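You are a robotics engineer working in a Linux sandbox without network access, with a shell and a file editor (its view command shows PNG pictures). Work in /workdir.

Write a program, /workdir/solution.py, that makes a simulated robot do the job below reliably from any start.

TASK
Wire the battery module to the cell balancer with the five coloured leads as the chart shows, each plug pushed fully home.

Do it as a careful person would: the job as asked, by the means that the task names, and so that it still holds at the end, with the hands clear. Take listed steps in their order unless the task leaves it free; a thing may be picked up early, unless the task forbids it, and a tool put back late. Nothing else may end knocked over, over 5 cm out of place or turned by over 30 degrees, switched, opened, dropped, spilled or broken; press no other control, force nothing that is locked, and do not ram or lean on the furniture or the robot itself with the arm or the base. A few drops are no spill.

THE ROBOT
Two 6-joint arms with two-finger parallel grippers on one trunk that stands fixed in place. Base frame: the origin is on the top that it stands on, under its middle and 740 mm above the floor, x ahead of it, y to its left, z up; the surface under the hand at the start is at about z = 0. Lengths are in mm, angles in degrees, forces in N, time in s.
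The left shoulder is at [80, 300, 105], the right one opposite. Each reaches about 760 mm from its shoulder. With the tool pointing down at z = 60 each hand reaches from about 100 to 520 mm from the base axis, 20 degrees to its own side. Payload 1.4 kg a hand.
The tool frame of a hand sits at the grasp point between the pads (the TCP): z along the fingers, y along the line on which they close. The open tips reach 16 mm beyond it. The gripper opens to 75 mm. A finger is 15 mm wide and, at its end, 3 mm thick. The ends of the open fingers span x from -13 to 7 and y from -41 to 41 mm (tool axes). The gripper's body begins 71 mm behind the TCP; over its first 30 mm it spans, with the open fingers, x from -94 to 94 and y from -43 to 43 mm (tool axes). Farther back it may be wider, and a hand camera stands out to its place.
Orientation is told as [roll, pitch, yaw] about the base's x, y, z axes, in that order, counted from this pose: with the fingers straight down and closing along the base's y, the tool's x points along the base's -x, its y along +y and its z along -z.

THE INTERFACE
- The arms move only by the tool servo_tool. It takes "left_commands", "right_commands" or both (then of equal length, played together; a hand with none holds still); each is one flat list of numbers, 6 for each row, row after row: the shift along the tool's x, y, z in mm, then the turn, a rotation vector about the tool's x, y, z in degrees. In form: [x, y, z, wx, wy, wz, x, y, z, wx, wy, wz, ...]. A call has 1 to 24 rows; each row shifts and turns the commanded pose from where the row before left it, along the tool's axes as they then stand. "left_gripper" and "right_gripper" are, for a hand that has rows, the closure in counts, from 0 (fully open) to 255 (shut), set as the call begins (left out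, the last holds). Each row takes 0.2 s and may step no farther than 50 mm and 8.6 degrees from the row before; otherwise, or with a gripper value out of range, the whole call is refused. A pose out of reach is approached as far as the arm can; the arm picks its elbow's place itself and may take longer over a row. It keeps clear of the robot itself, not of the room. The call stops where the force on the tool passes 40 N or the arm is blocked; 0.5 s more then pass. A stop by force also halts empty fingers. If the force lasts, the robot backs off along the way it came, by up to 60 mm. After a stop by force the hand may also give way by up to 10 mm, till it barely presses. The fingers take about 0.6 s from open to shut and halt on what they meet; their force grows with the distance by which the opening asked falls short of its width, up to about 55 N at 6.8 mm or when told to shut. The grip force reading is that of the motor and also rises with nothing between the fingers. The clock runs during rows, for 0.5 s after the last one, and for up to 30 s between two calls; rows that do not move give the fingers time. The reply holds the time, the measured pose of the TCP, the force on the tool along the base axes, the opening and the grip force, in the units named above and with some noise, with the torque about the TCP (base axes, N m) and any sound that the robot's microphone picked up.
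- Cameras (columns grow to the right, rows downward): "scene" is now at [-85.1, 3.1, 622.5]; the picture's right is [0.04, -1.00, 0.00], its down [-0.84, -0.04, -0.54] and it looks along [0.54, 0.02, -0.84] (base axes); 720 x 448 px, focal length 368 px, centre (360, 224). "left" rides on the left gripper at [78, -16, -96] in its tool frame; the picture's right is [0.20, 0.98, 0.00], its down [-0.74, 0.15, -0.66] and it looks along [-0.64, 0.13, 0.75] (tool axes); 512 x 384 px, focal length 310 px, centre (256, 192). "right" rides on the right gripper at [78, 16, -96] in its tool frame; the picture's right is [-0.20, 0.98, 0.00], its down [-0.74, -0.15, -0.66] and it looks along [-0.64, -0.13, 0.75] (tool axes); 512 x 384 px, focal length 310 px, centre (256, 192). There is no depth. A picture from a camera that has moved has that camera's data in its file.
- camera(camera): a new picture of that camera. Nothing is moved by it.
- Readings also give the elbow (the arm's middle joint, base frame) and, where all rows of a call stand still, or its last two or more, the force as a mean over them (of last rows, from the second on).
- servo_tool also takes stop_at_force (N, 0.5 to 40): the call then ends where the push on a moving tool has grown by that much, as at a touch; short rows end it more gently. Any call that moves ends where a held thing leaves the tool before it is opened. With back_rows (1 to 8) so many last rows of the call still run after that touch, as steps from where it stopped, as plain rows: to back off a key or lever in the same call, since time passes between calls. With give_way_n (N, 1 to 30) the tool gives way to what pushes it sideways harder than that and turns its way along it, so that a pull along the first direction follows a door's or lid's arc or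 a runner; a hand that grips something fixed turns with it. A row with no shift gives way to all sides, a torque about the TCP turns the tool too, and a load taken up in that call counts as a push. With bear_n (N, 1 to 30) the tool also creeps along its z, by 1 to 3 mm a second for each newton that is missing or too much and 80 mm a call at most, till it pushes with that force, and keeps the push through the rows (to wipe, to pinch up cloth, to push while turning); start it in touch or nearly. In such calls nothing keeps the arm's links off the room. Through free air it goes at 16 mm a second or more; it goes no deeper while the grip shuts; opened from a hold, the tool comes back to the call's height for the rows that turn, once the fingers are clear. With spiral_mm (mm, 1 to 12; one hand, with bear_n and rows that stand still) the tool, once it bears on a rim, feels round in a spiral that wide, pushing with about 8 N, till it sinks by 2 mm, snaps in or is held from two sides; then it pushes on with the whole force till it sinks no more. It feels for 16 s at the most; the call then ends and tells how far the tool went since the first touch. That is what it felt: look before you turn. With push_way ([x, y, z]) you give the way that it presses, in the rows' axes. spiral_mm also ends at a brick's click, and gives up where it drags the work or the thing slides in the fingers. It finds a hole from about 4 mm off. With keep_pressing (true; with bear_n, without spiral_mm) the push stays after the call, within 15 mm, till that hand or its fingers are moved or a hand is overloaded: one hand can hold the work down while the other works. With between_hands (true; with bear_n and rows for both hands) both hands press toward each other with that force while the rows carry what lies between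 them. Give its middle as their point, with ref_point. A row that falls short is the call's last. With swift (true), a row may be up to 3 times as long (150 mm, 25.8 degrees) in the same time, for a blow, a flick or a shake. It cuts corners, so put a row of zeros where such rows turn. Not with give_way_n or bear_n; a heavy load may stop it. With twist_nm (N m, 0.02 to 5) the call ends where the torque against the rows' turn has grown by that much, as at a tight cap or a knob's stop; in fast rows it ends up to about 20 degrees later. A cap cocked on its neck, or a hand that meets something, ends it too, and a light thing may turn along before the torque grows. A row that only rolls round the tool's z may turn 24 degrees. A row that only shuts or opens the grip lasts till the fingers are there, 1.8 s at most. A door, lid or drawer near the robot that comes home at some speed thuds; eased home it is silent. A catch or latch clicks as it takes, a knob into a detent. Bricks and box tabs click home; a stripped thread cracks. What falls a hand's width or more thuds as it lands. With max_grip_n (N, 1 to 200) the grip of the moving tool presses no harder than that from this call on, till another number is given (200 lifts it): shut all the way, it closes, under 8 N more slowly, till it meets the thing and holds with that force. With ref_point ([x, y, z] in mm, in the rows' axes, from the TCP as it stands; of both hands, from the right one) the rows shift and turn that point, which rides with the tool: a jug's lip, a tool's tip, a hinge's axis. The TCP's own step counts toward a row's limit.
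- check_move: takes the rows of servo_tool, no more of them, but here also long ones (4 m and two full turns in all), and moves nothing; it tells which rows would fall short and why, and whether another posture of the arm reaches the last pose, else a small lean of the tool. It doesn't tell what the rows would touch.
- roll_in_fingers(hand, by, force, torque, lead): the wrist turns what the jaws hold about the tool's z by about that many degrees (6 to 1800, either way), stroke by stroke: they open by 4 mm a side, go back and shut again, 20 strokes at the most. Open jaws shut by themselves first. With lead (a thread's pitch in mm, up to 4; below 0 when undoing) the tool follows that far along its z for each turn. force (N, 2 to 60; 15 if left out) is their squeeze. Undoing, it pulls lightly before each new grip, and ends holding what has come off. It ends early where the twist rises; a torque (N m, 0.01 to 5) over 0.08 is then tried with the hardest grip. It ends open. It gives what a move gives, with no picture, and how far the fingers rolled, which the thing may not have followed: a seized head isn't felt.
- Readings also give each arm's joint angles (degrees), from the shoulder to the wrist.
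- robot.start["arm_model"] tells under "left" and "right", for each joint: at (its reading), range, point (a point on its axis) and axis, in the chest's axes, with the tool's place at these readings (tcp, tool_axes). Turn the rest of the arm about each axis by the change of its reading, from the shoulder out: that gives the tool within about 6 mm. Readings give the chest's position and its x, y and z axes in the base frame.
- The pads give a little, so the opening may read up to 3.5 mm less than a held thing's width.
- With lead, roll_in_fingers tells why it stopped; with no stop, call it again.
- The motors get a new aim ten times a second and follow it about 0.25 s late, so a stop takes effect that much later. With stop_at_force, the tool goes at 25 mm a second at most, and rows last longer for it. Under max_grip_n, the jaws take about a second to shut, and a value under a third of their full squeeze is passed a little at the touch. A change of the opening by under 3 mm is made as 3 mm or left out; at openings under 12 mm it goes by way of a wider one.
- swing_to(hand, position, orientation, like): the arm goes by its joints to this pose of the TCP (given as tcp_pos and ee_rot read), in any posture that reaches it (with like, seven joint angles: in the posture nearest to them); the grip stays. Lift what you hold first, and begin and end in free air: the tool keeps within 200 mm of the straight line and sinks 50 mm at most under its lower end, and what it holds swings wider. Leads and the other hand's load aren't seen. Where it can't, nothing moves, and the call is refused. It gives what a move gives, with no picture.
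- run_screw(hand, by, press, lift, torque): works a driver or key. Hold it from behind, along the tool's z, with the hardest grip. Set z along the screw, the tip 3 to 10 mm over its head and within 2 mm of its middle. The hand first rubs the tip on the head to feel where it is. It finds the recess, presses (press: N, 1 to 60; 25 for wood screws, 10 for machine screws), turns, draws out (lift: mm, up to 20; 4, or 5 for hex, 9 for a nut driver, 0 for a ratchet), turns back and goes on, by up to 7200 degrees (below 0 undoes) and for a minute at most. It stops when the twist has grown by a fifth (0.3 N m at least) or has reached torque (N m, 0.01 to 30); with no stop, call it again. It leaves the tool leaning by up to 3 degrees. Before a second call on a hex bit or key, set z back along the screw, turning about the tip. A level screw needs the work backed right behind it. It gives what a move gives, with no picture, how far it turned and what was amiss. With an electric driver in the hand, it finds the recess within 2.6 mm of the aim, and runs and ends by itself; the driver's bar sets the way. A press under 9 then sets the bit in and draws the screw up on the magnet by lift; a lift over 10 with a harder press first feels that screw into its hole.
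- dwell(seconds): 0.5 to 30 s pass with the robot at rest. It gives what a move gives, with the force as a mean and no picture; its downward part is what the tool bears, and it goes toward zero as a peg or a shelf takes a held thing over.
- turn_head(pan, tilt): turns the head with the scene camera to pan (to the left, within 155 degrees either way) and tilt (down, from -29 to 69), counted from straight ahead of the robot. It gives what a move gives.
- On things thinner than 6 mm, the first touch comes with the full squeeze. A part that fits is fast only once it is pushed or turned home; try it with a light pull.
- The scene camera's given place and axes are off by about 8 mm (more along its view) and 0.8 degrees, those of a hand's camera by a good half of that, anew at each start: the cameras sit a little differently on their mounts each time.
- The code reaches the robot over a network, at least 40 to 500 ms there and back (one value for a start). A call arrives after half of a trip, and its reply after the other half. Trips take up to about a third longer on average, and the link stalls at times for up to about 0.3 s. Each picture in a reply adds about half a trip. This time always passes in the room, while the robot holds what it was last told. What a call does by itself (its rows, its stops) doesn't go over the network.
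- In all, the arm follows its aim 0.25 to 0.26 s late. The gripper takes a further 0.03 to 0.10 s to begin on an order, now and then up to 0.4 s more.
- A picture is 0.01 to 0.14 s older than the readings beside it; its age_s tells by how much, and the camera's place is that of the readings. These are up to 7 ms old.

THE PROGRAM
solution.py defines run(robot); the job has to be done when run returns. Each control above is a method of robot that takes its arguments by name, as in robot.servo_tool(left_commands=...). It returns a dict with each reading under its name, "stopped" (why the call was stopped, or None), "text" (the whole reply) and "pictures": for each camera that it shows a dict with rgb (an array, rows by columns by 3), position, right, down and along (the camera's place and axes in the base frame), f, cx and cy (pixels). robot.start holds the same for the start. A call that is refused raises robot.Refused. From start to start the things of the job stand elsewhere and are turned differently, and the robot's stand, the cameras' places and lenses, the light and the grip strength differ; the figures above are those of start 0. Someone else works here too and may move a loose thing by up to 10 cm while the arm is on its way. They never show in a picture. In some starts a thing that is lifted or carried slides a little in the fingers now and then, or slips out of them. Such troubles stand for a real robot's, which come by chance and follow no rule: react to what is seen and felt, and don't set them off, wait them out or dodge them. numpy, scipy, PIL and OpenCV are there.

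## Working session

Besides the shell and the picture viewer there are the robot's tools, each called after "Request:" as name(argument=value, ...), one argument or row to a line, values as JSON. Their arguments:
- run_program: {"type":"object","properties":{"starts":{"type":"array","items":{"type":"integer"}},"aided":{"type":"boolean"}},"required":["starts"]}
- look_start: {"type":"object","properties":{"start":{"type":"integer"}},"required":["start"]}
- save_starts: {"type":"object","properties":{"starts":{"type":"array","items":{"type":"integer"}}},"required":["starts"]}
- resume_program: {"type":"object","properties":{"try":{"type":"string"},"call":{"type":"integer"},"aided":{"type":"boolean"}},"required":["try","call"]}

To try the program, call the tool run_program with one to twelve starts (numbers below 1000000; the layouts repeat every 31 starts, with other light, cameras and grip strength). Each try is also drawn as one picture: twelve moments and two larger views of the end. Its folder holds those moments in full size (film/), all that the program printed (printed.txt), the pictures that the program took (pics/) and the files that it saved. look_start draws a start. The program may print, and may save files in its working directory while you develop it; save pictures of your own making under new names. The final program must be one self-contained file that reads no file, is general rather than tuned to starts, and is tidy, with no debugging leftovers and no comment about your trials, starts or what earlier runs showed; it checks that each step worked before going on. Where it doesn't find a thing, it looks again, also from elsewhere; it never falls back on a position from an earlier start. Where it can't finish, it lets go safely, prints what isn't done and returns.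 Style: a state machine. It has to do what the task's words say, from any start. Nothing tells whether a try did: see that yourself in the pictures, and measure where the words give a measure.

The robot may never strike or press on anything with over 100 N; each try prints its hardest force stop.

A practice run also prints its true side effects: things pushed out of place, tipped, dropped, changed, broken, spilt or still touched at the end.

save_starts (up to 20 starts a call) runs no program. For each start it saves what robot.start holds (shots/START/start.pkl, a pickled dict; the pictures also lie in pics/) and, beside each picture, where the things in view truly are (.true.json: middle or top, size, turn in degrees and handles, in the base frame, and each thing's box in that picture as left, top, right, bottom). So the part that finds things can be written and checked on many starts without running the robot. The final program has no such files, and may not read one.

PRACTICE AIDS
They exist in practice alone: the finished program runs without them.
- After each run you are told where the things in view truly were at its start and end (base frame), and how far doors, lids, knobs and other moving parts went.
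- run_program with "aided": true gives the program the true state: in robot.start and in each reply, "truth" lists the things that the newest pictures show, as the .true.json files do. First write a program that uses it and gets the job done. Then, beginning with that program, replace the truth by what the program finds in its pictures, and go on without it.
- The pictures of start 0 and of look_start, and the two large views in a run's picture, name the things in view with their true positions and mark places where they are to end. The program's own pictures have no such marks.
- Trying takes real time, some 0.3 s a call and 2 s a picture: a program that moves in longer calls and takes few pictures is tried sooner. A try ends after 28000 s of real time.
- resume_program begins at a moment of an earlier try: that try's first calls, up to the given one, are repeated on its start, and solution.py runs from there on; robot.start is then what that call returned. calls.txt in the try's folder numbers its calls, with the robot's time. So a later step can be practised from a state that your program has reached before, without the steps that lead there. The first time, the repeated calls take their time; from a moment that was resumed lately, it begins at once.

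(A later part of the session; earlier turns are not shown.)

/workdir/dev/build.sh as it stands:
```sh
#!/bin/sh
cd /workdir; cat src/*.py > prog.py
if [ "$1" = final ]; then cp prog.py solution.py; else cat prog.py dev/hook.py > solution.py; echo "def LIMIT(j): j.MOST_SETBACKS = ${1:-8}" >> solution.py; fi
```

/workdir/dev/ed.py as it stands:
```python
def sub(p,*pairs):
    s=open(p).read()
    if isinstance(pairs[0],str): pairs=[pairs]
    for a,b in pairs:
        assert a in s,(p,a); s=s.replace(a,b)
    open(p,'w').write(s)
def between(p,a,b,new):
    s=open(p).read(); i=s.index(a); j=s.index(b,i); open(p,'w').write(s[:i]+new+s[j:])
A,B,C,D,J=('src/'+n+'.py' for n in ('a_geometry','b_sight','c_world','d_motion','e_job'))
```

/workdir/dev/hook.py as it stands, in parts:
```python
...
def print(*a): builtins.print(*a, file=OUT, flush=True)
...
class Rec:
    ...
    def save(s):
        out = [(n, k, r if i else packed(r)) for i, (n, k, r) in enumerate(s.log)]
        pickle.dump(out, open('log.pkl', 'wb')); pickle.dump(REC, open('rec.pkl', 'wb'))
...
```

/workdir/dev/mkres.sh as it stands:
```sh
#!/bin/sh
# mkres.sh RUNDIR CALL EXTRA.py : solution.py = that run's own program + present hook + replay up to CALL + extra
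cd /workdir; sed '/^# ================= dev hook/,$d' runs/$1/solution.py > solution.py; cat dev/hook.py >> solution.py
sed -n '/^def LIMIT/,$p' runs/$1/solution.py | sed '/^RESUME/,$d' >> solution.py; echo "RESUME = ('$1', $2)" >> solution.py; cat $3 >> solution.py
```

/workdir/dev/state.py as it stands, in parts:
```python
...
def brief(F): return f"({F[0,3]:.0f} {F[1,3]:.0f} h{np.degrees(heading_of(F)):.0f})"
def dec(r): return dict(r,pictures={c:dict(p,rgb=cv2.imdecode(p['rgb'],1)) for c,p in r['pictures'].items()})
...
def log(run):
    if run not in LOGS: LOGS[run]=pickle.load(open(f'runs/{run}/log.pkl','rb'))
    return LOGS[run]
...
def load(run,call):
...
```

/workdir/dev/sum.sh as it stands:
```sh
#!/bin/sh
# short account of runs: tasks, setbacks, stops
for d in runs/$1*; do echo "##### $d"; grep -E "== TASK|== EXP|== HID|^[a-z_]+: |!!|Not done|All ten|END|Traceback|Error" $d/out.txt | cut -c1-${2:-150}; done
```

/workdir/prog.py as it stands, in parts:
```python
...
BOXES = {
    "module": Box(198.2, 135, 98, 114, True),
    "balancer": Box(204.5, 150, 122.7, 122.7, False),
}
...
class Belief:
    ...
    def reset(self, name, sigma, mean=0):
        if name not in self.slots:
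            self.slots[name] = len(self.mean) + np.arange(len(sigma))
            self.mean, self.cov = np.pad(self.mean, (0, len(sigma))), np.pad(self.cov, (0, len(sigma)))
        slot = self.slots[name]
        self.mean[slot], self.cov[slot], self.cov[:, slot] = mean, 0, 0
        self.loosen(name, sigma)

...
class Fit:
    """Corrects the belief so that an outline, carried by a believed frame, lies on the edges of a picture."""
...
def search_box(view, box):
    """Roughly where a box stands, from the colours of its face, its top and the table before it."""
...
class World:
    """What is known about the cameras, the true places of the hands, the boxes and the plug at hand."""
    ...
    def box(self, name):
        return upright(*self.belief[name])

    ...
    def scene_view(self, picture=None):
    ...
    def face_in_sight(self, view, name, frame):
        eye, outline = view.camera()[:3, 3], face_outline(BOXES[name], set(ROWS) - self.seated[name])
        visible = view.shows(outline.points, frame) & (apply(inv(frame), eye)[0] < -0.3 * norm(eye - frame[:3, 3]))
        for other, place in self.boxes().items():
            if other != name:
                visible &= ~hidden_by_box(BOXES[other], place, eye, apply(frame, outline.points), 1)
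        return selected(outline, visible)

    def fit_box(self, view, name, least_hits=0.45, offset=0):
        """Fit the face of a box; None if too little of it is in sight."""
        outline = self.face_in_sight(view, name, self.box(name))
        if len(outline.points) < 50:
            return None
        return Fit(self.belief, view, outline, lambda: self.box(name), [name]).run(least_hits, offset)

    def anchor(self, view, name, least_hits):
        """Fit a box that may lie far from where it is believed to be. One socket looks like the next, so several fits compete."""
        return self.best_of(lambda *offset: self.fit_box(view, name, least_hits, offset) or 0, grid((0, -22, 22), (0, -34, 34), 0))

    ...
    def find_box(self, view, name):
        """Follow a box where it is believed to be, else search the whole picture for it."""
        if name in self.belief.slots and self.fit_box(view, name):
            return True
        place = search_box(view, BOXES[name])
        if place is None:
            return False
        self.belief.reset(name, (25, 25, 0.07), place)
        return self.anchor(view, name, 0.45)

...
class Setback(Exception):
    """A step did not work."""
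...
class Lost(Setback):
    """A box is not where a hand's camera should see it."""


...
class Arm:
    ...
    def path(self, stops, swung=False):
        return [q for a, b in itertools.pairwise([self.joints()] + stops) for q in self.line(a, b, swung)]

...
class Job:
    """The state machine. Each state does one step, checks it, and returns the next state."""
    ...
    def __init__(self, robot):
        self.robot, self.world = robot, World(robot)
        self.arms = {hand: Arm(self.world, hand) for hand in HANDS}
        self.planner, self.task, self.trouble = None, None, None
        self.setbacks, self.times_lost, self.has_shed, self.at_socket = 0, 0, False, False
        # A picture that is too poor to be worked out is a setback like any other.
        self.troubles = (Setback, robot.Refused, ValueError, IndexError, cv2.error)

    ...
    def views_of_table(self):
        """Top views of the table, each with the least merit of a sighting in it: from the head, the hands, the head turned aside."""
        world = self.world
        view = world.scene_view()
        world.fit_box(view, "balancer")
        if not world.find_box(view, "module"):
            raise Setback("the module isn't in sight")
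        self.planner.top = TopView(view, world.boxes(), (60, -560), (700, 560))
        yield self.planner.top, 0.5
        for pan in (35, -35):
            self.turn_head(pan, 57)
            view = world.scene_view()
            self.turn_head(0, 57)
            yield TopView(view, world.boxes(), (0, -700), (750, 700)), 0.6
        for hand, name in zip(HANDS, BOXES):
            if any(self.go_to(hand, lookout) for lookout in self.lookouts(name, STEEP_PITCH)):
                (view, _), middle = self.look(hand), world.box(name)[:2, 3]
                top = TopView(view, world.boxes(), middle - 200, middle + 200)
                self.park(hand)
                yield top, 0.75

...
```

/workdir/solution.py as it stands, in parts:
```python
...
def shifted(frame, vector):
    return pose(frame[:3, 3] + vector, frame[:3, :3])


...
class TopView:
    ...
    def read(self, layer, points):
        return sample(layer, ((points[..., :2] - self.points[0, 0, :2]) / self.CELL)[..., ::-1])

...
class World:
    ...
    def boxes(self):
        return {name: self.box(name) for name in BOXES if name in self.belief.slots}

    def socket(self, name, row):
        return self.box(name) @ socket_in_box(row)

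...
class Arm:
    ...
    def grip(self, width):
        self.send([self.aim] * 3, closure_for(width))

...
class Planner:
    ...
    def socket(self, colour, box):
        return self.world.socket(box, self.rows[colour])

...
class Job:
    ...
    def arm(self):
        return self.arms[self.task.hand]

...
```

View /workdir/runs/031_start1001/film.png

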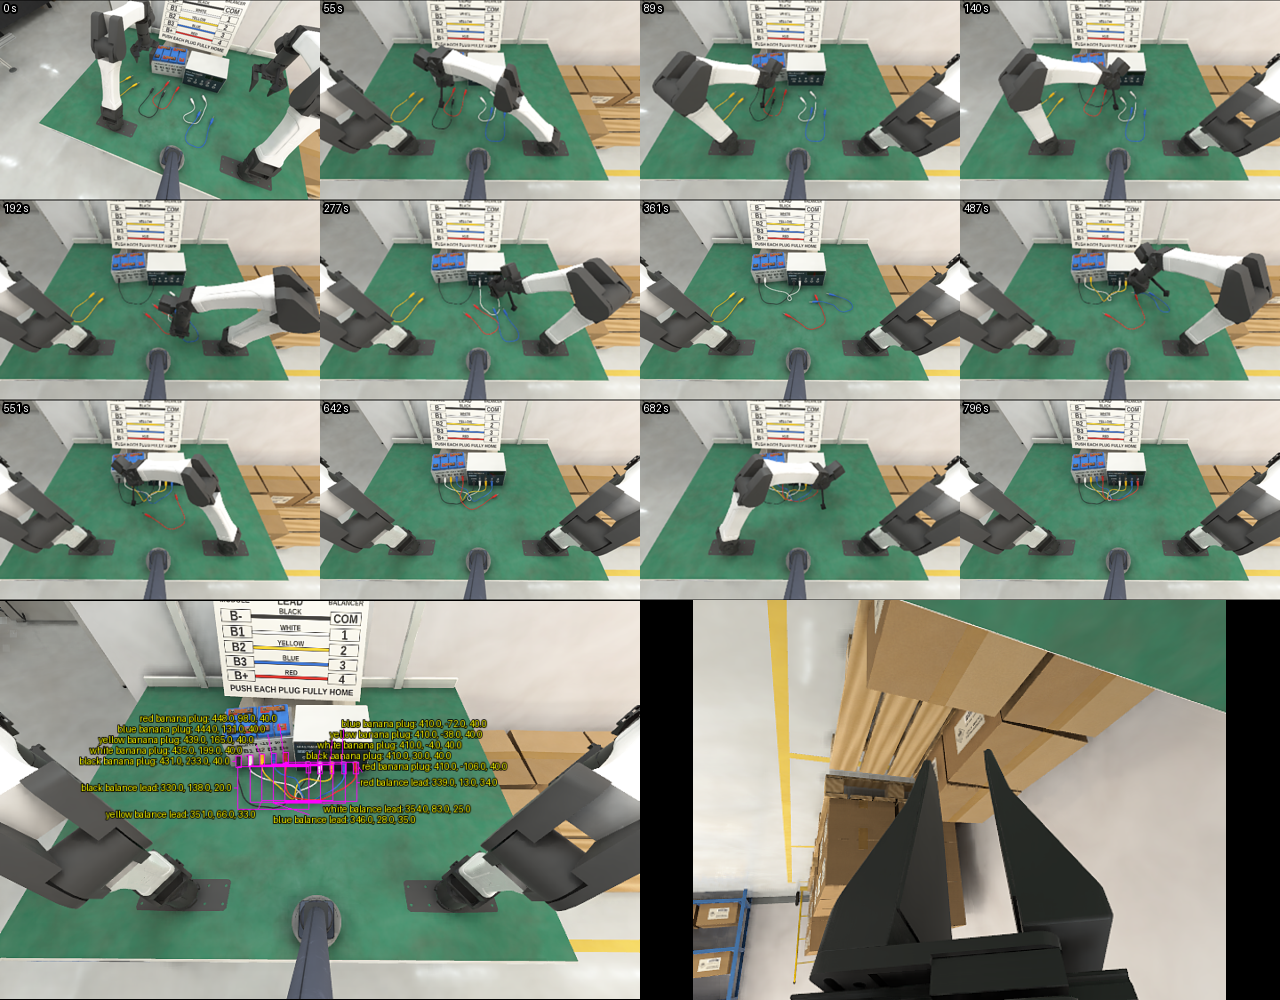

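```bash
cd /workdir && ls runs/031_start1001/pics | grep scene | grep png | tr '\n' ' '; ls runs/031_start1001/pics | head -5; cat runs/031_start1001/pics/$(ls runs/031_start1001/pics | grep scene | grep json | head -1) | head -c 600; echo; cat dev/scene0.py
```

```text
000_scene.png 008_scene.png 029_scene.png 067_scene.png 105_scene.png 130_scene.png 169_scene.png 208_scene.png 233_scene.png 269_scene.png 306_scene.png 347_scene.png 393_scene.png 430_scene.png 433_scene.png 436_scene.png 490_scene.png 000_left.json
000_left.png
000_right.json
000_right.png
000_scene.json
{"position": [-90.7, 25.1, 621.3], "right": [0.3405, -0.9402, 0.0], "down": [-0.8023, -0.2906, -0.5214], "along": [0.4902, 0.1775, -0.8533], "f": 300.7, "cx": 360.0, "cy": 224.0, "age_s": 0.038}
# scene0.py RUN... : the first head picture of recorded runs with the present find_box; the module relative to the balancer against the run's final belief
import sys,glob,os,time,re; sys.path.insert(0,'.'); sys.path.insert(0,'dev')
from calib import *
import state
for pat in sys.argv[1:]:
    for d in sorted(glob.glob(f'runs/{pat}*')):
        run=d[5:]
        if not os.path.exists(d+'/log.pkl'): continue
        t=time.time(); w,at,cams,L=setup(run); m=[t for t in L[0][2]['truth'] if 'module' in t['name']][0]
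        T=upright(*m['centre'][:2],radians(m['yaw']+90))@pose(-67.5*X); e=inv(T)@w.box('module'); b=w.belief['balancer']
        print(run,'module err',e[:2,3].round(),round(np.degrees(heading_of(e)),1),'bal',b[:2].round(),round(np.degrees(b[2])),f'{time.time()-t:.1f}s'); state.LOGS.clear()
```

```bash
cd /workdir && cat > dev/modfit.py <<'E'
import sys,json,glob; sys.path.insert(0,'.'); sys.path.insert(0,'dev')
from state import *
from PIL import Image
def pic(f): return dict(json.load(open(f[:-4]+'.json')),rgb=np.array(Image.open(f).convert('RGB')))
run='031_start1001'; L=log('030_start257')
class R: start=dec(L[0][2])
w=World(R()); w.readings=L[4][2] if 'left_width' in L[4][2] else L[3][2]
_fit=Fit.run
def fr(s,least,*a):
    r=_fit(s,least,*a); print(f' n={len(s.outline.points)}:{s.hits:.2f}',end=''); return r
Fit.run=fr
files=sorted(glob.glob(f'runs/{run}/pics/*_scene.png'))
seat={'029':[],'067':[0],'105':[0],'130':[0],'169':[0],'208':[0,1],'233':[0,1],'269':[0,1,2],'306':[0,1,2],'347':[0,1,2,3],'393':[0,1,2,3],'430':[0,1,2,3,4],'433':[0,1,2,3,4],'436':[0,1,2,3,4],'490':[0,1,2,3,4]}
for f in files[1:]:
    k=f.split('/')[-1][:3]; w.seated['module']=set(seat.get(k,[]))
    v=w.scene_view(pic(f)); print(k,end='')
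    w.find_box(v,'balancer'); print(' |',end=''); ok=w.find_box(v,'module'); print('',ok,brief(w.box('module')))
ims=[np.array(Image.open(f'runs/{run}/pics/{k}_scene.png').convert('RGB'))[95:215,235:435] for k in ('029','430')]
Image.fromarray(cv2.resize(np.vstack(ims),None,fx=4,fy=4,interpolation=cv2.INTER_CUBIC)).save('tmp/a.png')
E
python3 dev/modfit.py
```

```text
008 n=205:0.91 n=205:0.92 n=205:0.91 n=205:0.92 n=205:0.92 n=205:0.92 n=205:0.91 n=205:0.91 n=205:0.92 | n=205:0.75 n=205:0.75 n=205:0.75 n=205:0.57 n=205:0.75 n=205:0.56 n=205:0.74 n=205:0.75 n=205:0.75 True (455 177 h7)
029 n=205:0.97 | n=195:0.73 True (454 175 h7)
067 n=205:0.94 | n=167:0.72 True (454 176 h7)
105 n=205:0.94 | n=165:0.74 True (454 176 h7)
130 n=205:0.94 | n=165:0.73 True (454 176 h7)
169 n=205:0.81 | n=164:0.73 True (454 176 h7)
208 n=205:0.80 | n=133:0.71 True (454 176 h7)
233 n=205:0.81 | n=133:0.72 True (454 176 h7)
269 n=205:0.79 | n=101:0.72 True (453 176 h7)
306 n=205:0.73 | n=101:0.72 True (453 176 h7)
347 n=205:0.66 | n=71:0.73 True (453 176 h7)
393 n=205:0.65 | n=70:0.74 True (453 176 h7)
430 n=205:0.65 | n=97:0.64 n=97:0.64 n=97:0.64 n=97:0.64 n=97:0.65 n=97:0.64 n=97:0.64 n=97:0.64 n=97:0.64 True (452 177 h7)
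433 n=205:0.68 | n=93:0.62 n=93:0.62 n=93:0.61 n=93:0.60 n=93:0.61 n=93:0.62 n=93:0.62 n=93:0.40 n=93:0.61 True (471 187 h7)
436 n=205:0.65 | n=75:0.76 n=75:0.75 n=75:0.75 n=75:0.73 n=75:0.75 n=75:0.75 n=75:0.75 n=75:0.75 n=75:0.76 True (451 177 h7)
490 n=205:0.59 | n=96:0.72 n=96:0.73 n=96:0.72 n=96:0.62 n=96:0.64 n=96:0.62 n=96:0.61 n=96:0.64 n=96:0.61 True (450 177 h7)
```

```bash
cd /workdir && python3 - <<'E'
import glob,re,collections
for f in sorted(glob.glob('runs/0[23][0-9]_*/out.txt')):
    if f[5:8] not in ('028','029','030'): continue
    st=None; ns=[]; cnt=collections.Counter()
    for l in open(f):
        m=re.match(r'\[(\d+)\] t=\S+ (\w+)',l)
        if m: st=m[2]; c0=int(m[1])
        m=re.match(r'\s+fit\[(\d+)\] module n=(\d+) hits=(\S+) (\w+)',l)
        if m and st=='survey' and int(m[1])==c0+1: cnt[m[1]]+=1; ns.append((int(m[2]),float(m[3])))
    print(f[5:-8],'min n',min(ns)[0],'min hits',min(h for n,h in ns),'researched',[k for k,v in cnt.items() if v>1])
E
```

```text
028_start130 min n 91 min hits 0.85 researched []
028_start158 min n 63 min hits 0.86 researched []
028_start161 min n 94 min hits 0.85 researched []
028_start165 min n 86 min hits 0.85 researched []
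028_start174 min n 84 min hits 0.78 researched []
028_start179 min n 79 min hits 0.77 researched []
028_start181 min n 82 min hits 0.87 researched []
028_start185 min n 90 min hits 0.91 researched []
029_start220 min n 82 min hits 0.75 researched []
029_start227 min n 80 min hits 0.73 researched []
029_start233 min n 83 min hits 0.69 researched []
029_start238 min n 89 min hits 0.71 researched []
029_start245 min n 94 min hits 0.96 researched []
029_start246 min n 59 min hits 0.61 researched []
029_start251 min n 56 min hits 0.89 researched []
029_start256 min n 85 min hits 0.82 researched []
030_start249 min n 86 min hits 0.81 researched []
030_start250 min n 80 min hits 0.59 researched []
030_start252 min n 59 min hits 0.8 researched []
030_start257 min n 76 min hits 0.65 researched ['423']
030_start260 min n 84 min hits 0.93 researched []
030_start269 min n 80 min hits 0.67 researched []
030_start271 min n 87 min hits 0.87 researched []
030_start277 min n 57 min hits 0.6 researched []
```

```bash
cd /workdir && python3 - <<'E'
import sys; sys.path.insert(0,'dev')
from ed import *
sub(C,("        if len(outline.points) < 50:\n","        if len(outline.points) < (50 if view.tool else 30):\n"),
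('''        """Follow a box where it is believed to be, else search the whole picture for it."""
        if name in self.belief.slots and self.fit_box(view, name):
''','''        """Follow a box where it is believed to be. If the picture speaks against that place, search all of it for the box."""
        if name in self.belief.slots and self.fit_box(view, name) != 0:
'''))
E
cat src/*.py > prog.py; python3 dev/modfit.py | tail -5; for s in 1003 1004 1005 1007; do echo "## $s"; ls runs/031_start$s/pics | grep png | sed 's/.png//; s/_left/L/; s/_right/R/; s/_scene/S\n/' | tr '\n' ' ' | sed 's/S  /S | /g' | sed -E 's/[0-9]{3}([LR]) /\1/g'; echo; done
```

```text
393 n=205:0.65 | n=70:0.74 True (453 176 h7)
430 n=205:0.65 | n=41:0.73 True (452 176 h7)
433 n=205:0.66 | n=40:0.68 True (452 176 h7)
436 n=205:0.65 | n=40:0.65 True (452 176 h7)
490 n=205:0.57 | n=40:0.70 True (452 176 h7)
## 1003
LR000S | LR007S | LLRR028S | RRRRRRRRR088S | LLLLL132S | RRRRRRR177S | LLL206S | LLLLL245S | 262S | RRRRR298S | LLLLL335S | LLLLL369S | LLLLLLLLLLLLL445S | RRRRR481S | RRRRRLLRRR
## 1004
LR000S | LR008S | LLRR030S | LLLLL070S | LLLLL108S | LL125S | 142S | LLLLLLL188S | LLLLL227S | 245S | LLLLLLLLLLL309S | RRRRR344S | LLLLL377S | LLLLL417S | RRRRR451S | RRRRRLLRRR
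## 1005
LR000S | LR008S | LLRR030S | LLLLL068S | LLLLL110S | RRRRRRR162S | RRRRRRR210S | 232S | LLLLL269S | LLLLL307S | LLLLLLL349S | LLLLL385S | 404S | LLLLL437S | RRRRRRRRRLLLRRR
## 1007
LR000S | LR008S | LLRR030S | LLLLLLL078S | LLLLLLLLL138S | LLLLL174S | LLLLLLL224S | 247S | RRRRR295S | RR309S | 328S | LLLLL362S | RRRRRRRRRRRRR436S | LLLLL469S | LLLLL507S | RRRRR540S | RRRRRLLLRRR
```

```bash
cd /workdir && cat > dev/strip.py <<'E'
import sys,glob,cv2,numpy as np
rows=[]
for a in sys.argv[1:]:
    run,lo,hi=a.split(':'); fs=[f for f in sorted(glob.glob(f'runs/{run}/pics/*.png')) if int(lo)<=int(f.split('/')[-1][:3])<=int(hi)]
    if len(fs)>5: fs=fs[:1]+fs[-4:]
    ims=[]
    for f in fs:
        im=cv2.imread(f); im=im[90:330,200:520] if 'scene' in f else im[::-1,::-1]
        im=cv2.resize(im,(320,240),interpolation=cv2.INTER_AREA); cv2.putText(im,run[-4:]+' '+f.split('/')[-1][:-4],(3,14),0,.45,(0,255,255)); ims.append(im)
    rows.append(np.hstack(ims+[np.zeros((240,320,3),np.uint8)]*(5-len(ims))))
cv2.imwrite('tmp/a.png',np.vstack(rows))
E
python3 dev/strip.py 031_start1004:108:142 031_start1003:177:206 031_start1007:295:328 && echo ok
```

```text
ok
```

View /workdir/tmp/a.png

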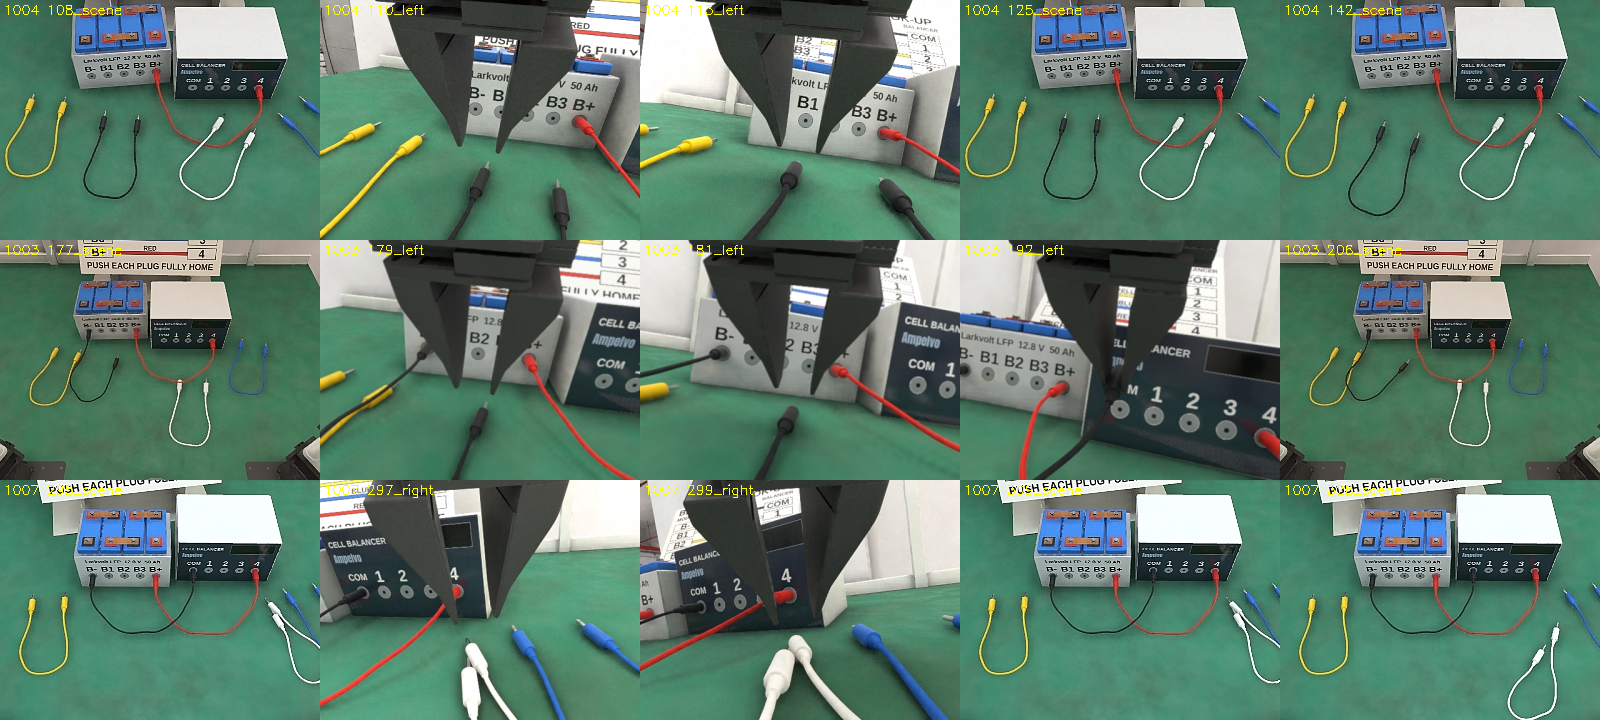

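```bash
cd /workdir && python3 - <<'E'
import sys; sys.path.insert(0,'dev')
from ed import *
sub(J,('''raise Setback("the module isn't in sight")''','''raise Lost("the module can't be made out")'''),
("ValueError, IndexError, cv2.error","ValueError, LookupError, cv2.error"))
sub(D,('''    """A box is not where a hand's camera should see it."""''','''    """A box is not where a camera should see it."""'''))
E
grep -n "survey\|TASK" runs/030_start257/out.txt | tail -8 | cut -c1-120
cat > tmp/extra.py <<'E'
def fit_box(self, view, name, least_hits=0.45, offset=0):
    outline = self.face_in_sight(view, name, self.box(name))
    if len(outline.points) < (50 if view.tool else 30):
        return None
    return Fit(self.belief, view, outline, lambda: self.box(name), [name]).run(least_hits, offset)
def find_box(self, view, name):
    if name in self.belief.slots and self.fit_box(view, name) != 0:
        return True
    place = search_box(view, BOXES[name])
    if place is None:
        return False
    self.belief.reset(name, (25, 25, 0.07), place)
    return self.anchor(view, name, 0.45)
_sv = Job.survey; ONCE = []
def survey(s):
    if len(s.robot.log) - 1 >= RESUME[1] and not ONCE:
        ONCE.append(1); World.fit_box, World.find_box = fit_box, find_box; s.times_lost = 2
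    return _sv(s)
Job.survey = survey
E
```

```text
629:  == TASK Plugg blue cover 0.0 (223 -91 6 h-52) left balancer lean 0 cost 8
721:[344] t=728.9 survey
727:  == TASK Plugg blue cover 0.0 (251 115 6 h68) right module lean 0 cost 12
803:[388] t=809.6 survey
808:  == TASK Plugg yellow cover 0.0 (310 313 6 h-30) left module lean 15 cost 28
871:[422] t=871.0 survey
884:  == TASK Plugg yellow cover 0.0 (351 376 6 h60) left balancer lean 0 cost -17
946:[457] t=932.5 survey
```

```bash
cd /workdir && sh dev/mkres.sh 030_start257 422 tmp/extra.py && tail -25 solution.py | head -6
```

```text
    finally:
        print('END t', JOB.world.readings['time'], 'cpu', round(time.process_time() - t0), 'setbacks', JOB.setbacks)
        builtins.print('seated', sum(map(len, JOB.world.seated.values())), 'setbacks', JOB.setbacks)
        if not os.environ.get('OUTF'): rec.save()
def LIMIT(j): j.MOST_SETBACKS = 16
RESUME = ('030_start257', 422)
```

Request:
resume_program(
  try="030_start257",
  call=422,
  aided=true,
)

```text
start 257: the program ran to its end; ended at 903 s after 2 calls; force stops 0; side effects: none; picture: runs/032_start257/film.png
truly, at the start (base frame, mm): black balance lead middle [206.0, 185.0, 4.0]; black banana plug middle [312.0, 212.0, 6.0], turned -94.0 degrees; black banana plug middle [307.0, 143.0, 6.0], turned -95.0 degrees; white balance lead middle [248.0, -53.0, 4.0]; white banana plug middle [321.0, -15.0, 6.0], turned -54.0 degrees; white banana plug middle [363.0, -71.0, 6.0], turned -54.0 degrees; yellow balance lead middle [243.0, 402.0, 2.0]; yellow banana plug middle [350.0, 378.0, 6.0], turned -122.0 degrees; yellow banana plug middle [313.0, 318.0, 6.0], turned -122.0 degrees; blue balance lead middle [146.0, -81.0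, 3.0]; blue banana plug middle [255.0, -68.0, 6.0], turned -102.0 degrees; blue banana plug middle [241.0, -136.0, 6.0], turned -102.0 degrees; red balance lead middle [278.0, 135.0, 2.0]; red banana plug middle [387.0, 146.0, 6.0], turned -103.0 degrees; red banana plug middle [372.0, 78.0, 6.0], turned -103.0 degrees; tapped module middle [516.0, 175.0, 57.0], turned -83.0 degrees
truly, at the end (base frame, mm): black balance lead middle [329.0, 137.0, 19.0]; black banana plug middle [430.0, 233.0, 40.0], turned -82.0 degrees; black banana plug middle [410.0, 30.0, 40.0], turned -90.0 degrees; white balance lead middle [350.0, 91.0, 26.0]; white banana plug middle [410.0, -4.0, 40.0], turned -90.0 degrees; white banana plug middle [435.0, 199.0, 40.0], turned -82.0 degrees; yellow balance lead middle [315.0, 224.0, 12.0]; yellow banana plug middle [354.0, 368.0, 6.0], turned -33.0 degrees; yellow banana plug middle [439.0, 165.0, 40.0], turned -83.0 degrees; blue balance lead middle [334.0, 33.0, 29.0]; blue banana plug middle [444.0, 131.0, 40.0], turned -83.0 degrees; blue banana plug middle [410.0, -72.0, 40.0], turned -90.0 degrees; red balance lead middle [337.0, 2.0, 24.0]; red banana plug middle [448.0, 98.0, 40.0], turned -83.0 degrees; red banana plug middle [410.0, -106.0, 40.0], turned -90.0 degrees
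seated 9 setbacks 4
```

```bash
cd /workdir && tail -32 runs/032_start257/out.txt | cut -c1-170
```

```text
[422] t=871.0 study_bench
Traceback (most recent call last):
  File "solution.py", line 2033, in run
    try: JOB.run()
         ~~~~~~~^^
  File "solution.py", line 1487, in run
    state = state()
  File "solution.py", line 1992, in g
    r = f(s)
  File "solution.py", line 1545, in study_bench
    view = self.world.scene_view()
  File "solution.py", line 736, in scene_view
    self.cover_fixtures(view)
    ~~~~~~~~~~~~~~~~~~~^^^^^^
  File "solution.py", line 784, in cover_fixtures
    for frame in self.seated_plugs():
                 ~~~~~~~~~~~~~~~~~^^
  File "solution.py", line 778, in seated_plugs
    return [self.socket(name, row) for name, rows in self.seated.items() for row in rows]
            ~~~~~~~~~~~^^^^^^^^^^^
  File "solution.py", line 719, in socket
    return self.box(name) @ socket_in_box(row)
           ~~~~~~~~^^^^^^
  File "solution.py", line 713, in box
    return upright(*self.belief[name])
                    ~~~~~~~~~~~^^^^^^
  File "solution.py", line 341, in __getitem__
    return self.mean[self.slots[name]]
                     ~~~~~~~~~~^^^^^^
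KeyError: 'module'

END t 902.6 cpu 68 setbacks 4
```

```bash
cd /workdir && python3 - <<'E'
import sys; sys.path.insert(0,'dev')
from ed import *
sub(C,("        return [self.socket(name, row) for name, rows in self.seated.items() for row in rows]","        return [self.socket(name, row) for name in self.boxes() for row in self.seated[name]]"))
E
cat > dev/now.sh <<'E'
#!/bin/sh
# now.sh RUNDIR CALL EXTRA.py : present program + replay up to CALL + extra
cd /workdir; sh dev/build.sh 16; echo "RESUME = ('$1', $2)" >> solution.py; cat $3 >> solution.py
E
cat > tmp/extra.py <<'E'
_sv = Job.survey; ONCE = []
def survey(s):
    if len(s.robot.log) - 1 >= RESUME[1] and not ONCE:
        ONCE.append(1); s.times_lost = 2
    return _sv(s)
Job.survey = survey
E
sh dev/now.sh 030_start257 422 tmp/extra.py
```

```text
(no output)
```

Request:
resume_program(
  try="030_start257",
  call=422,
  aided=true,
)

```text
start 257: the program ran to its end; ended at 1056 s after 68 calls; force stops 0; side effects: none; picture: runs/033_start257/film.png
truly, at the start (base frame, mm): black balance lead middle [206.0, 185.0, 4.0]; black banana plug middle [312.0, 212.0, 6.0], turned -94.0 degrees; black banana plug middle [307.0, 143.0, 6.0], turned -95.0 degrees; white balance lead middle [248.0, -53.0, 4.0]; white banana plug middle [321.0, -15.0, 6.0], turned -54.0 degrees; white banana plug middle [363.0, -71.0, 6.0], turned -54.0 degrees; yellow balance lead middle [243.0, 402.0, 2.0]; yellow banana plug middle [350.0, 378.0, 6.0], turned -122.0 degrees; yellow banana plug middle [313.0, 318.0, 6.0], turned -122.0 degrees; blue balance lead middle [146.0, -81.0, 3.0]; blue banana plug middle [255.0, -68.0, 6.0], turned -102.0 degrees; blue banana plug middle [241.0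, -136.0, 6.0], turned -102.0 degrees; red balance lead middle [278.0, 135.0, 2.0]; red banana plug middle [387.0, 146.0, 6.0], turned -103.0 degrees; red banana plug middle [372.0, 78.0, 6.0], turned -103.0 degrees; tapped module middle [516.0, 175.0, 57.0], turned -83.0 degrees
truly, at the end (base frame, mm): black balance lead middle [329.0, 137.0, 20.0]; black banana plug middle [430.0, 233.0, 40.0], turned -82.0 degrees; black banana plug middle [410.0, 30.0, 40.0], turned -90.0 degrees; white balance lead middle [351.0, 91.0, 26.0]; white banana plug middle [410.0, -4.0, 40.0], turned -90.0 degrees; white banana plug middle [435.0, 199.0, 40.0], turned -82.0 degrees; yellow balance lead middle [341.0, 68.0, 34.0]; yellow banana plug middle [410.0, -38.0, 40.0], turned -91.0 degrees; yellow banana plug middle [439.0, 165.0, 40.0], turned -83.0 degrees; blue balance lead middle [334.0, 33.0, 28.0]; blue banana plug middle [444.0, 131.0, 40.0], turned -83.0 degrees; blue banana plug middle [410.0, -72.0, 40.0], turned -90.0 degrees; red balance lead middle [337.0, 2.0, 24.0]; red banana plug middle [448.0, 98.0, 40.0], turned -83.0 degrees; red banana plug middle [410.0, -106.0, 40.0], turned -90.0 degrees
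seated 10 setbacks 4
```

```bash
cd /workdir && d=$(ls -d runs/033*); sed -n '/^\[422\]/,$p' $d/out.txt | grep -v "move n\|creep\|plugs " | cut -c1-150 | head -90
```

```text
[422] t=871.0 survey
[422] t=871.0 study_bench
      fit[424] balancer n=173 hits=0.75 ok d=[ 18.   -8.3 -11.9] [ 0.   0.6 -0.3]
      fit[424] balancer n=173 hits=0.76 ok d=[ 18.   -8.3 -11.9] [ 0.   0.6 -0.3]
      fit[424] balancer n=173 hits=0.75 ok d=[ 18.   -8.3 -11.9] [ 0.   0.6 -0.3]
      fit[424] balancer n=173 hits=0.76 ok d=[ 18.   -8.3 -11.9] [ 0.   0.6 -0.2]
      fit[424] balancer n=173 hits=0.76 ok d=[ 18.1  -8.3 -12. ] [ 0.   0.6 -0.2]
      fit[424] balancer n=173 hits=0.76 ok d=[ 18.1  -8.3 -12. ] [ 0.   0.6 -0.3]
      fit[424] balancer n=173 hits=0.75 ok d=[ 18.1  -8.3 -12. ] [ 0.   0.6 -0.2]
      fit[424] balancer n=173 hits=0.75 ok d=[ 18.   -8.3 -11.9] [ 0.   0.6 -0.3]
      fit[424] balancer n=173 hits=0.76 ok d=[ 18.   -8.3 -11.9] [ 0.   0.6 -0.3]
      fit[424] module n=165 hits=0.27 REJ d=[-0.  0.  0.] [0. 0. 0.]
      fit[424] module n=165 hits=0.53 ok d=[34.6 -3.4 -1.4] [-0.2  0.   1. ]
      fit[424] module n=165 hits=0.53 ok d=[34.1 -2.9 -0.9] [-0.2 -0.   1.1]
      fit[424] module n=165 hits=0.30 REJ d=[-0.  0.  0.] [0. 0. 0.]
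      fit[424] module n=165 hits=0.30 REJ d=[-0.  0.  0.] [0. 0. 0.]
      fit[424] module n=165 hits=0.49 ok d=[32.1 -6.6  1.7] [ 0.1 -0.1  1.6]
      fit[424] module n=165 hits=0.52 ok d=[34.8 -3.6 -1.6] [-0.2  0.   0.9]
      fit[424] module n=165 hits=0.29 REJ d=[-0.  0.  0.] [0. 0. 0.]
      fit[424] module n=165 hits=0.48 ok d=[31.2 32.3  1.5] [ 0.2 -0.1  1.2]
[425] t=906.1 calibrate_hands
      fit[428] balancer n=111 hits=0.58 REJ d=[ 0.  0. -0.] [0. 0. 0.]
      fit[428] balancer n=111 hits=0.53 REJ d=[ 0.  0. -0.] [0. 0. 0.]
      fit[428] balancer n=111 hits=0.57 REJ d=[ 0.  0. -0.] [0. 0. 0.]
      fit[428] balancer n=111 hits=0.32 REJ d=[ 0.  0. -0.] [0. 0. 0.]
      fit[428] balancer n=111 hits=0.31 REJ d=[ 0.  0. -0.] [0. 0. 0.]
      fit[428] balancer n=111 hits=0.23 REJ d=[ 0.  0. -0.] [0. 0. 0.]
      fit[428] balancer n=111 hits=0.57 REJ d=[ 0.  0. -0.] [0. 0. 0.]
      fit[428] balancer n=111 hits=0.57 REJ d=[ 0.  0. -0.] [0. 0. 0.]
      fit[428] balancer n=111 hits=0.57 REJ d=[ 0.  0. -0.] [0. 0. 0.]
      fit[430] balancer n=125 hits=0.74 ok d=[ 24.  -13.8  14.4] [-1.1 -3.4 -1.2]
      fit[430] balancer n=125 hits=0.74 ok d=[ 24.  -13.8  14.4] [-1.1 -3.4 -1.2]
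      fit[430] balancer n=125 hits=0.39 REJ d=[ 0. -0. -0.] [0. 0. 0.]
      fit[430] balancer n=125 hits=0.74 ok d=[ 24.  -13.8  14.4] [-1.1 -3.4 -1.2]
      fit[430] balancer n=125 hits=0.38 REJ d=[ 0. -0. -0.] [0. 0. 0.]
      fit[430] balancer n=125 hits=0.38 REJ d=[ 0. -0. -0.] [0. 0. 0.]
      fit[430] balancer n=125 hits=0.73 ok d=[ 24.  -13.8  14.4] [-1.1 -3.3 -1.2]
      fit[430] balancer n=125 hits=0.72 ok d=[ 23.9 -13.8  14.4] [-1.1 -3.3 -1.2]
      fit[430] balancer n=125 hits=0.73 ok d=[ 24.  -13.8  14.4] [-1.1 -3.3 -1.2]
      fit[432] module n=99 hits=0.90 ok d=[-21.9  -9.1  -3.5] [ 0.1  0.5 -0.4]
      fit[432] module n=99 hits=0.91 ok d=[-21.8  -9.1  -3.5] [ 0.1  0.5 -0.4]
      fit[432] module n=99 hits=0.74 ok d=[-21.4  -9.   -3.8] [ 0.2  0.7 -0.2]
      fit[432] module n=99 hits=0.91 ok d=[-21.8  -9.1  -3.5] [ 0.1  0.5 -0.4]
      fit[432] module n=99 hits=0.77 ok d=[-21.8  -9.1  -3.5] [ 0.1  0.5 -0.4]
      fit[432] module n=99 hits=0.90 ok d=[-21.8  -9.1  -3.5] [ 0.1  0.5 -0.4]
      fit[432] module n=99 hits=0.77 ok d=[-21.7  -9.1  -3.5] [ 0.1  0.5 -0.4]
      fit[432] module n=99 hits=0.90 ok d=[-21.8  -9.1  -3.5] [ 0.1  0.5 -0.4]
      fit[432] module n=99 hits=0.60 REJ d=[ 0.  0. -0.] [0. 0. 0.]
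      fit[436] balancer n=110 hits=0.71 ok d=[ 3.4 21.9  4.6] [ 3.  -0.6  2.2]
      fit[436] balancer n=110 hits=0.31 REJ d=[-0.  0.  0.] [0. 0. 0.]
      fit[436] balancer n=110 hits=0.73 ok d=[ 3.4 21.9  4.6] [ 3.  -0.6  2.2]
      fit[436] balancer n=110 hits=0.71 ok d=[ 3.2 21.9  4.7] [ 3.  -0.5  2.2]
      fit[436] balancer n=110 hits=0.34 REJ d=[-0.  0.  0.] [0. 0. 0.]
      fit[436] balancer n=110 hits=0.72 ok d=[ 3.3 21.9  4.6] [ 3.  -0.6  2.2]
      fit[436] balancer n=110 hits=0.70 ok d=[ 3.3 21.9  4.6] [ 3.  -0.6  2.2]
      fit[436] balancer n=110 hits=0.71 ok d=[ 3.3 21.9  4.6] [ 3.  -0.6  2.2]
      fit[436] balancer n=110 hits=0.73 ok d=[ 3.3 21.9  4.6] [ 3.  -0.6  2.2]
      fit[438] module n=98 hits=0.88 ok d=[ 1.7 -2.6  1. ] [ 0.2  0.  -0.3]
      fit[438] module n=98 hits=0.51 REJ d=[ 0. -0.  0.] [0. 0. 0.]
      fit[438] module n=98 hits=0.51 REJ d=[ 0. -0.  0.] [0. 0. 0.]
      fit[438] module n=98 hits=0.87 ok d=[ 1.6 -2.6  1.1] [ 0.2 -0.  -0.3]
      fit[438] module n=98 hits=0.30 REJ d=[ 0. -0.  0.] [0. 0. 0.]
      fit[438] module n=98 hits=0.34 REJ d=[ 0. -0.  0.] [0. 0. 0.]
      fit[438] module n=98 hits=0.67 REJ d=[ 0. -0.  0.] [0. 0. 0.]
      fit[438] module n=98 hits=0.31 REJ d=[ 0. -0.  0.] [0. 0. 0.]
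      fit[438] module n=98 hits=0.48 REJ d=[ 0. -0.  0.] [0. 0. 0.]
     (440 163 0 h7) (411 -42 0 h-0) [-0.2  0.7 -0.2  2.5 -1.7  1.6] [-0.   0.3  0.   3.1  1.6  1. ] [-0.3  2.   5.4] [-1.7  3.3  3.3]
[440] t=960.0 survey
      fit[441] balancer n=86 hits=0.88 ok d=[ 0.8 -0.8  3.6] [-0. -0.  0.]
      fit[441] module n=82 hits=0.89 ok d=[-0.3 -0.1 -0.6] [-0.1 -0.   0.2]
      order yellow
  == TASK Plugg yellow cover 0.0 (353 378 6 h60) left balancer lean 0 cost -17
[441] t=960.0 approach
      fit[443] girth n=44 hits=0.98 ok d=[-2.9 -1.4 -0.6] [ 0.   1.3 -3.1]
      lying err [ 0.7  2.9 -0.5] 0.1
      fit[443] girth n=44 hits=0.95 ok d=[-11.9  -2.    2.1] [-0. -6. -2.]
      lying err [-6.8  2.7  4.3] 1.1
      fit[443] girth n=44 hits=0.89 ok d=[-2.7 -1.6 -3.5] [ 0.   7.4 -4.1]
      lying err [-0.4  0.8  1.7] -1.0
     err [ 0.7  2.9 -0.5] 0.1 w 23.7 [-2.5 -0.4 -0.1] [ 1.3 -3. ]
[443] t=964.4 grasp
      fit[445] girth n=50 hits=1.00 ok d=[0.7 0.8 0.4] [ 0.  -0.3  0.2]
      lying err [ 0.6  2.8 -0.4] 0.0
     tip [-50.5 432.  -34.7] true [-48.1 429.8 -33.5] p-1 h56 w 10.6 [0. 0. 0.] [0. 0.]
[449] t=976.6 lift
[450] t=979.1 carry
      fit[459] girth n=26 hits=0.96 ok d=[ 0.1 -0.   0.1] [-0.  -0.4 -0. ]
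      fit[459] balancer n=123 hits=0.76 ok d=[-2.2 -4.4  1.6] [-0.3 -0.1 -0.5]
      looked tip [-17.    2.4  37.3] true [-20.    2.   37.5] p-1 h0
     tip [-17.    2.4  37.3] true [-20.    2.   37.5] p-1 h0 w 10.6 [ 0.1 -0.   0. ] [-0.4 -0. ]
```

```bash
cd /workdir && cat > dev/chaos.py <<'E'

import random
RND = random.Random(); COUNT = dict(n=0, c=0)
_sv = Job.survey
def survey(s):
    r = _sv(s)
    if not COUNT['n']: RND.seed(int(s.robot.start['pictures']['scene']['f'] * 10))
    COUNT['n'] += 1
    if isinstance(s.task, Plugging) and COUNT['n'] in (1, 5, 9):
        d = RND.choice([(-50, -60, .1), (0, -80, 0), (0, -34, 0), (-70, 0, -.1), (-20, -68, 0), (15, -45, 0)])
        s.world.belief.mean[s.world.belief.slots['module']] += d; print('  == CHAOS module belief', d, s.task.box)
    if isinstance(s.task, Plugging) and COUNT['n'] == 7:
        s.task = s.task._replace(place=shifted(s.task.place, (-30, 40, 0))); print('  == CHAOS plug')
    return r
survey.__name__ = 'survey'; Job.survey = survey
_lk = Job.look_at_socket
def look_at_socket(s):
    COUNT['c'] += 1
    if COUNT['c'] in (7, 17):
        print('  == CHAOS drop'); s.arm.grip(16); s.arm.grip(0)
    return _lk(s)
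Job.look_at_socket = look_at_socket
E
sh dev/build.sh 30 && cat dev/chaos.py >> solution.py && sed -i 's/== TASK|/== TASK|== CHAOS|/' dev/sum.sh && python3 -c "import ast;ast.parse(open('solution.py').read())"
```

```text
(no output)
```

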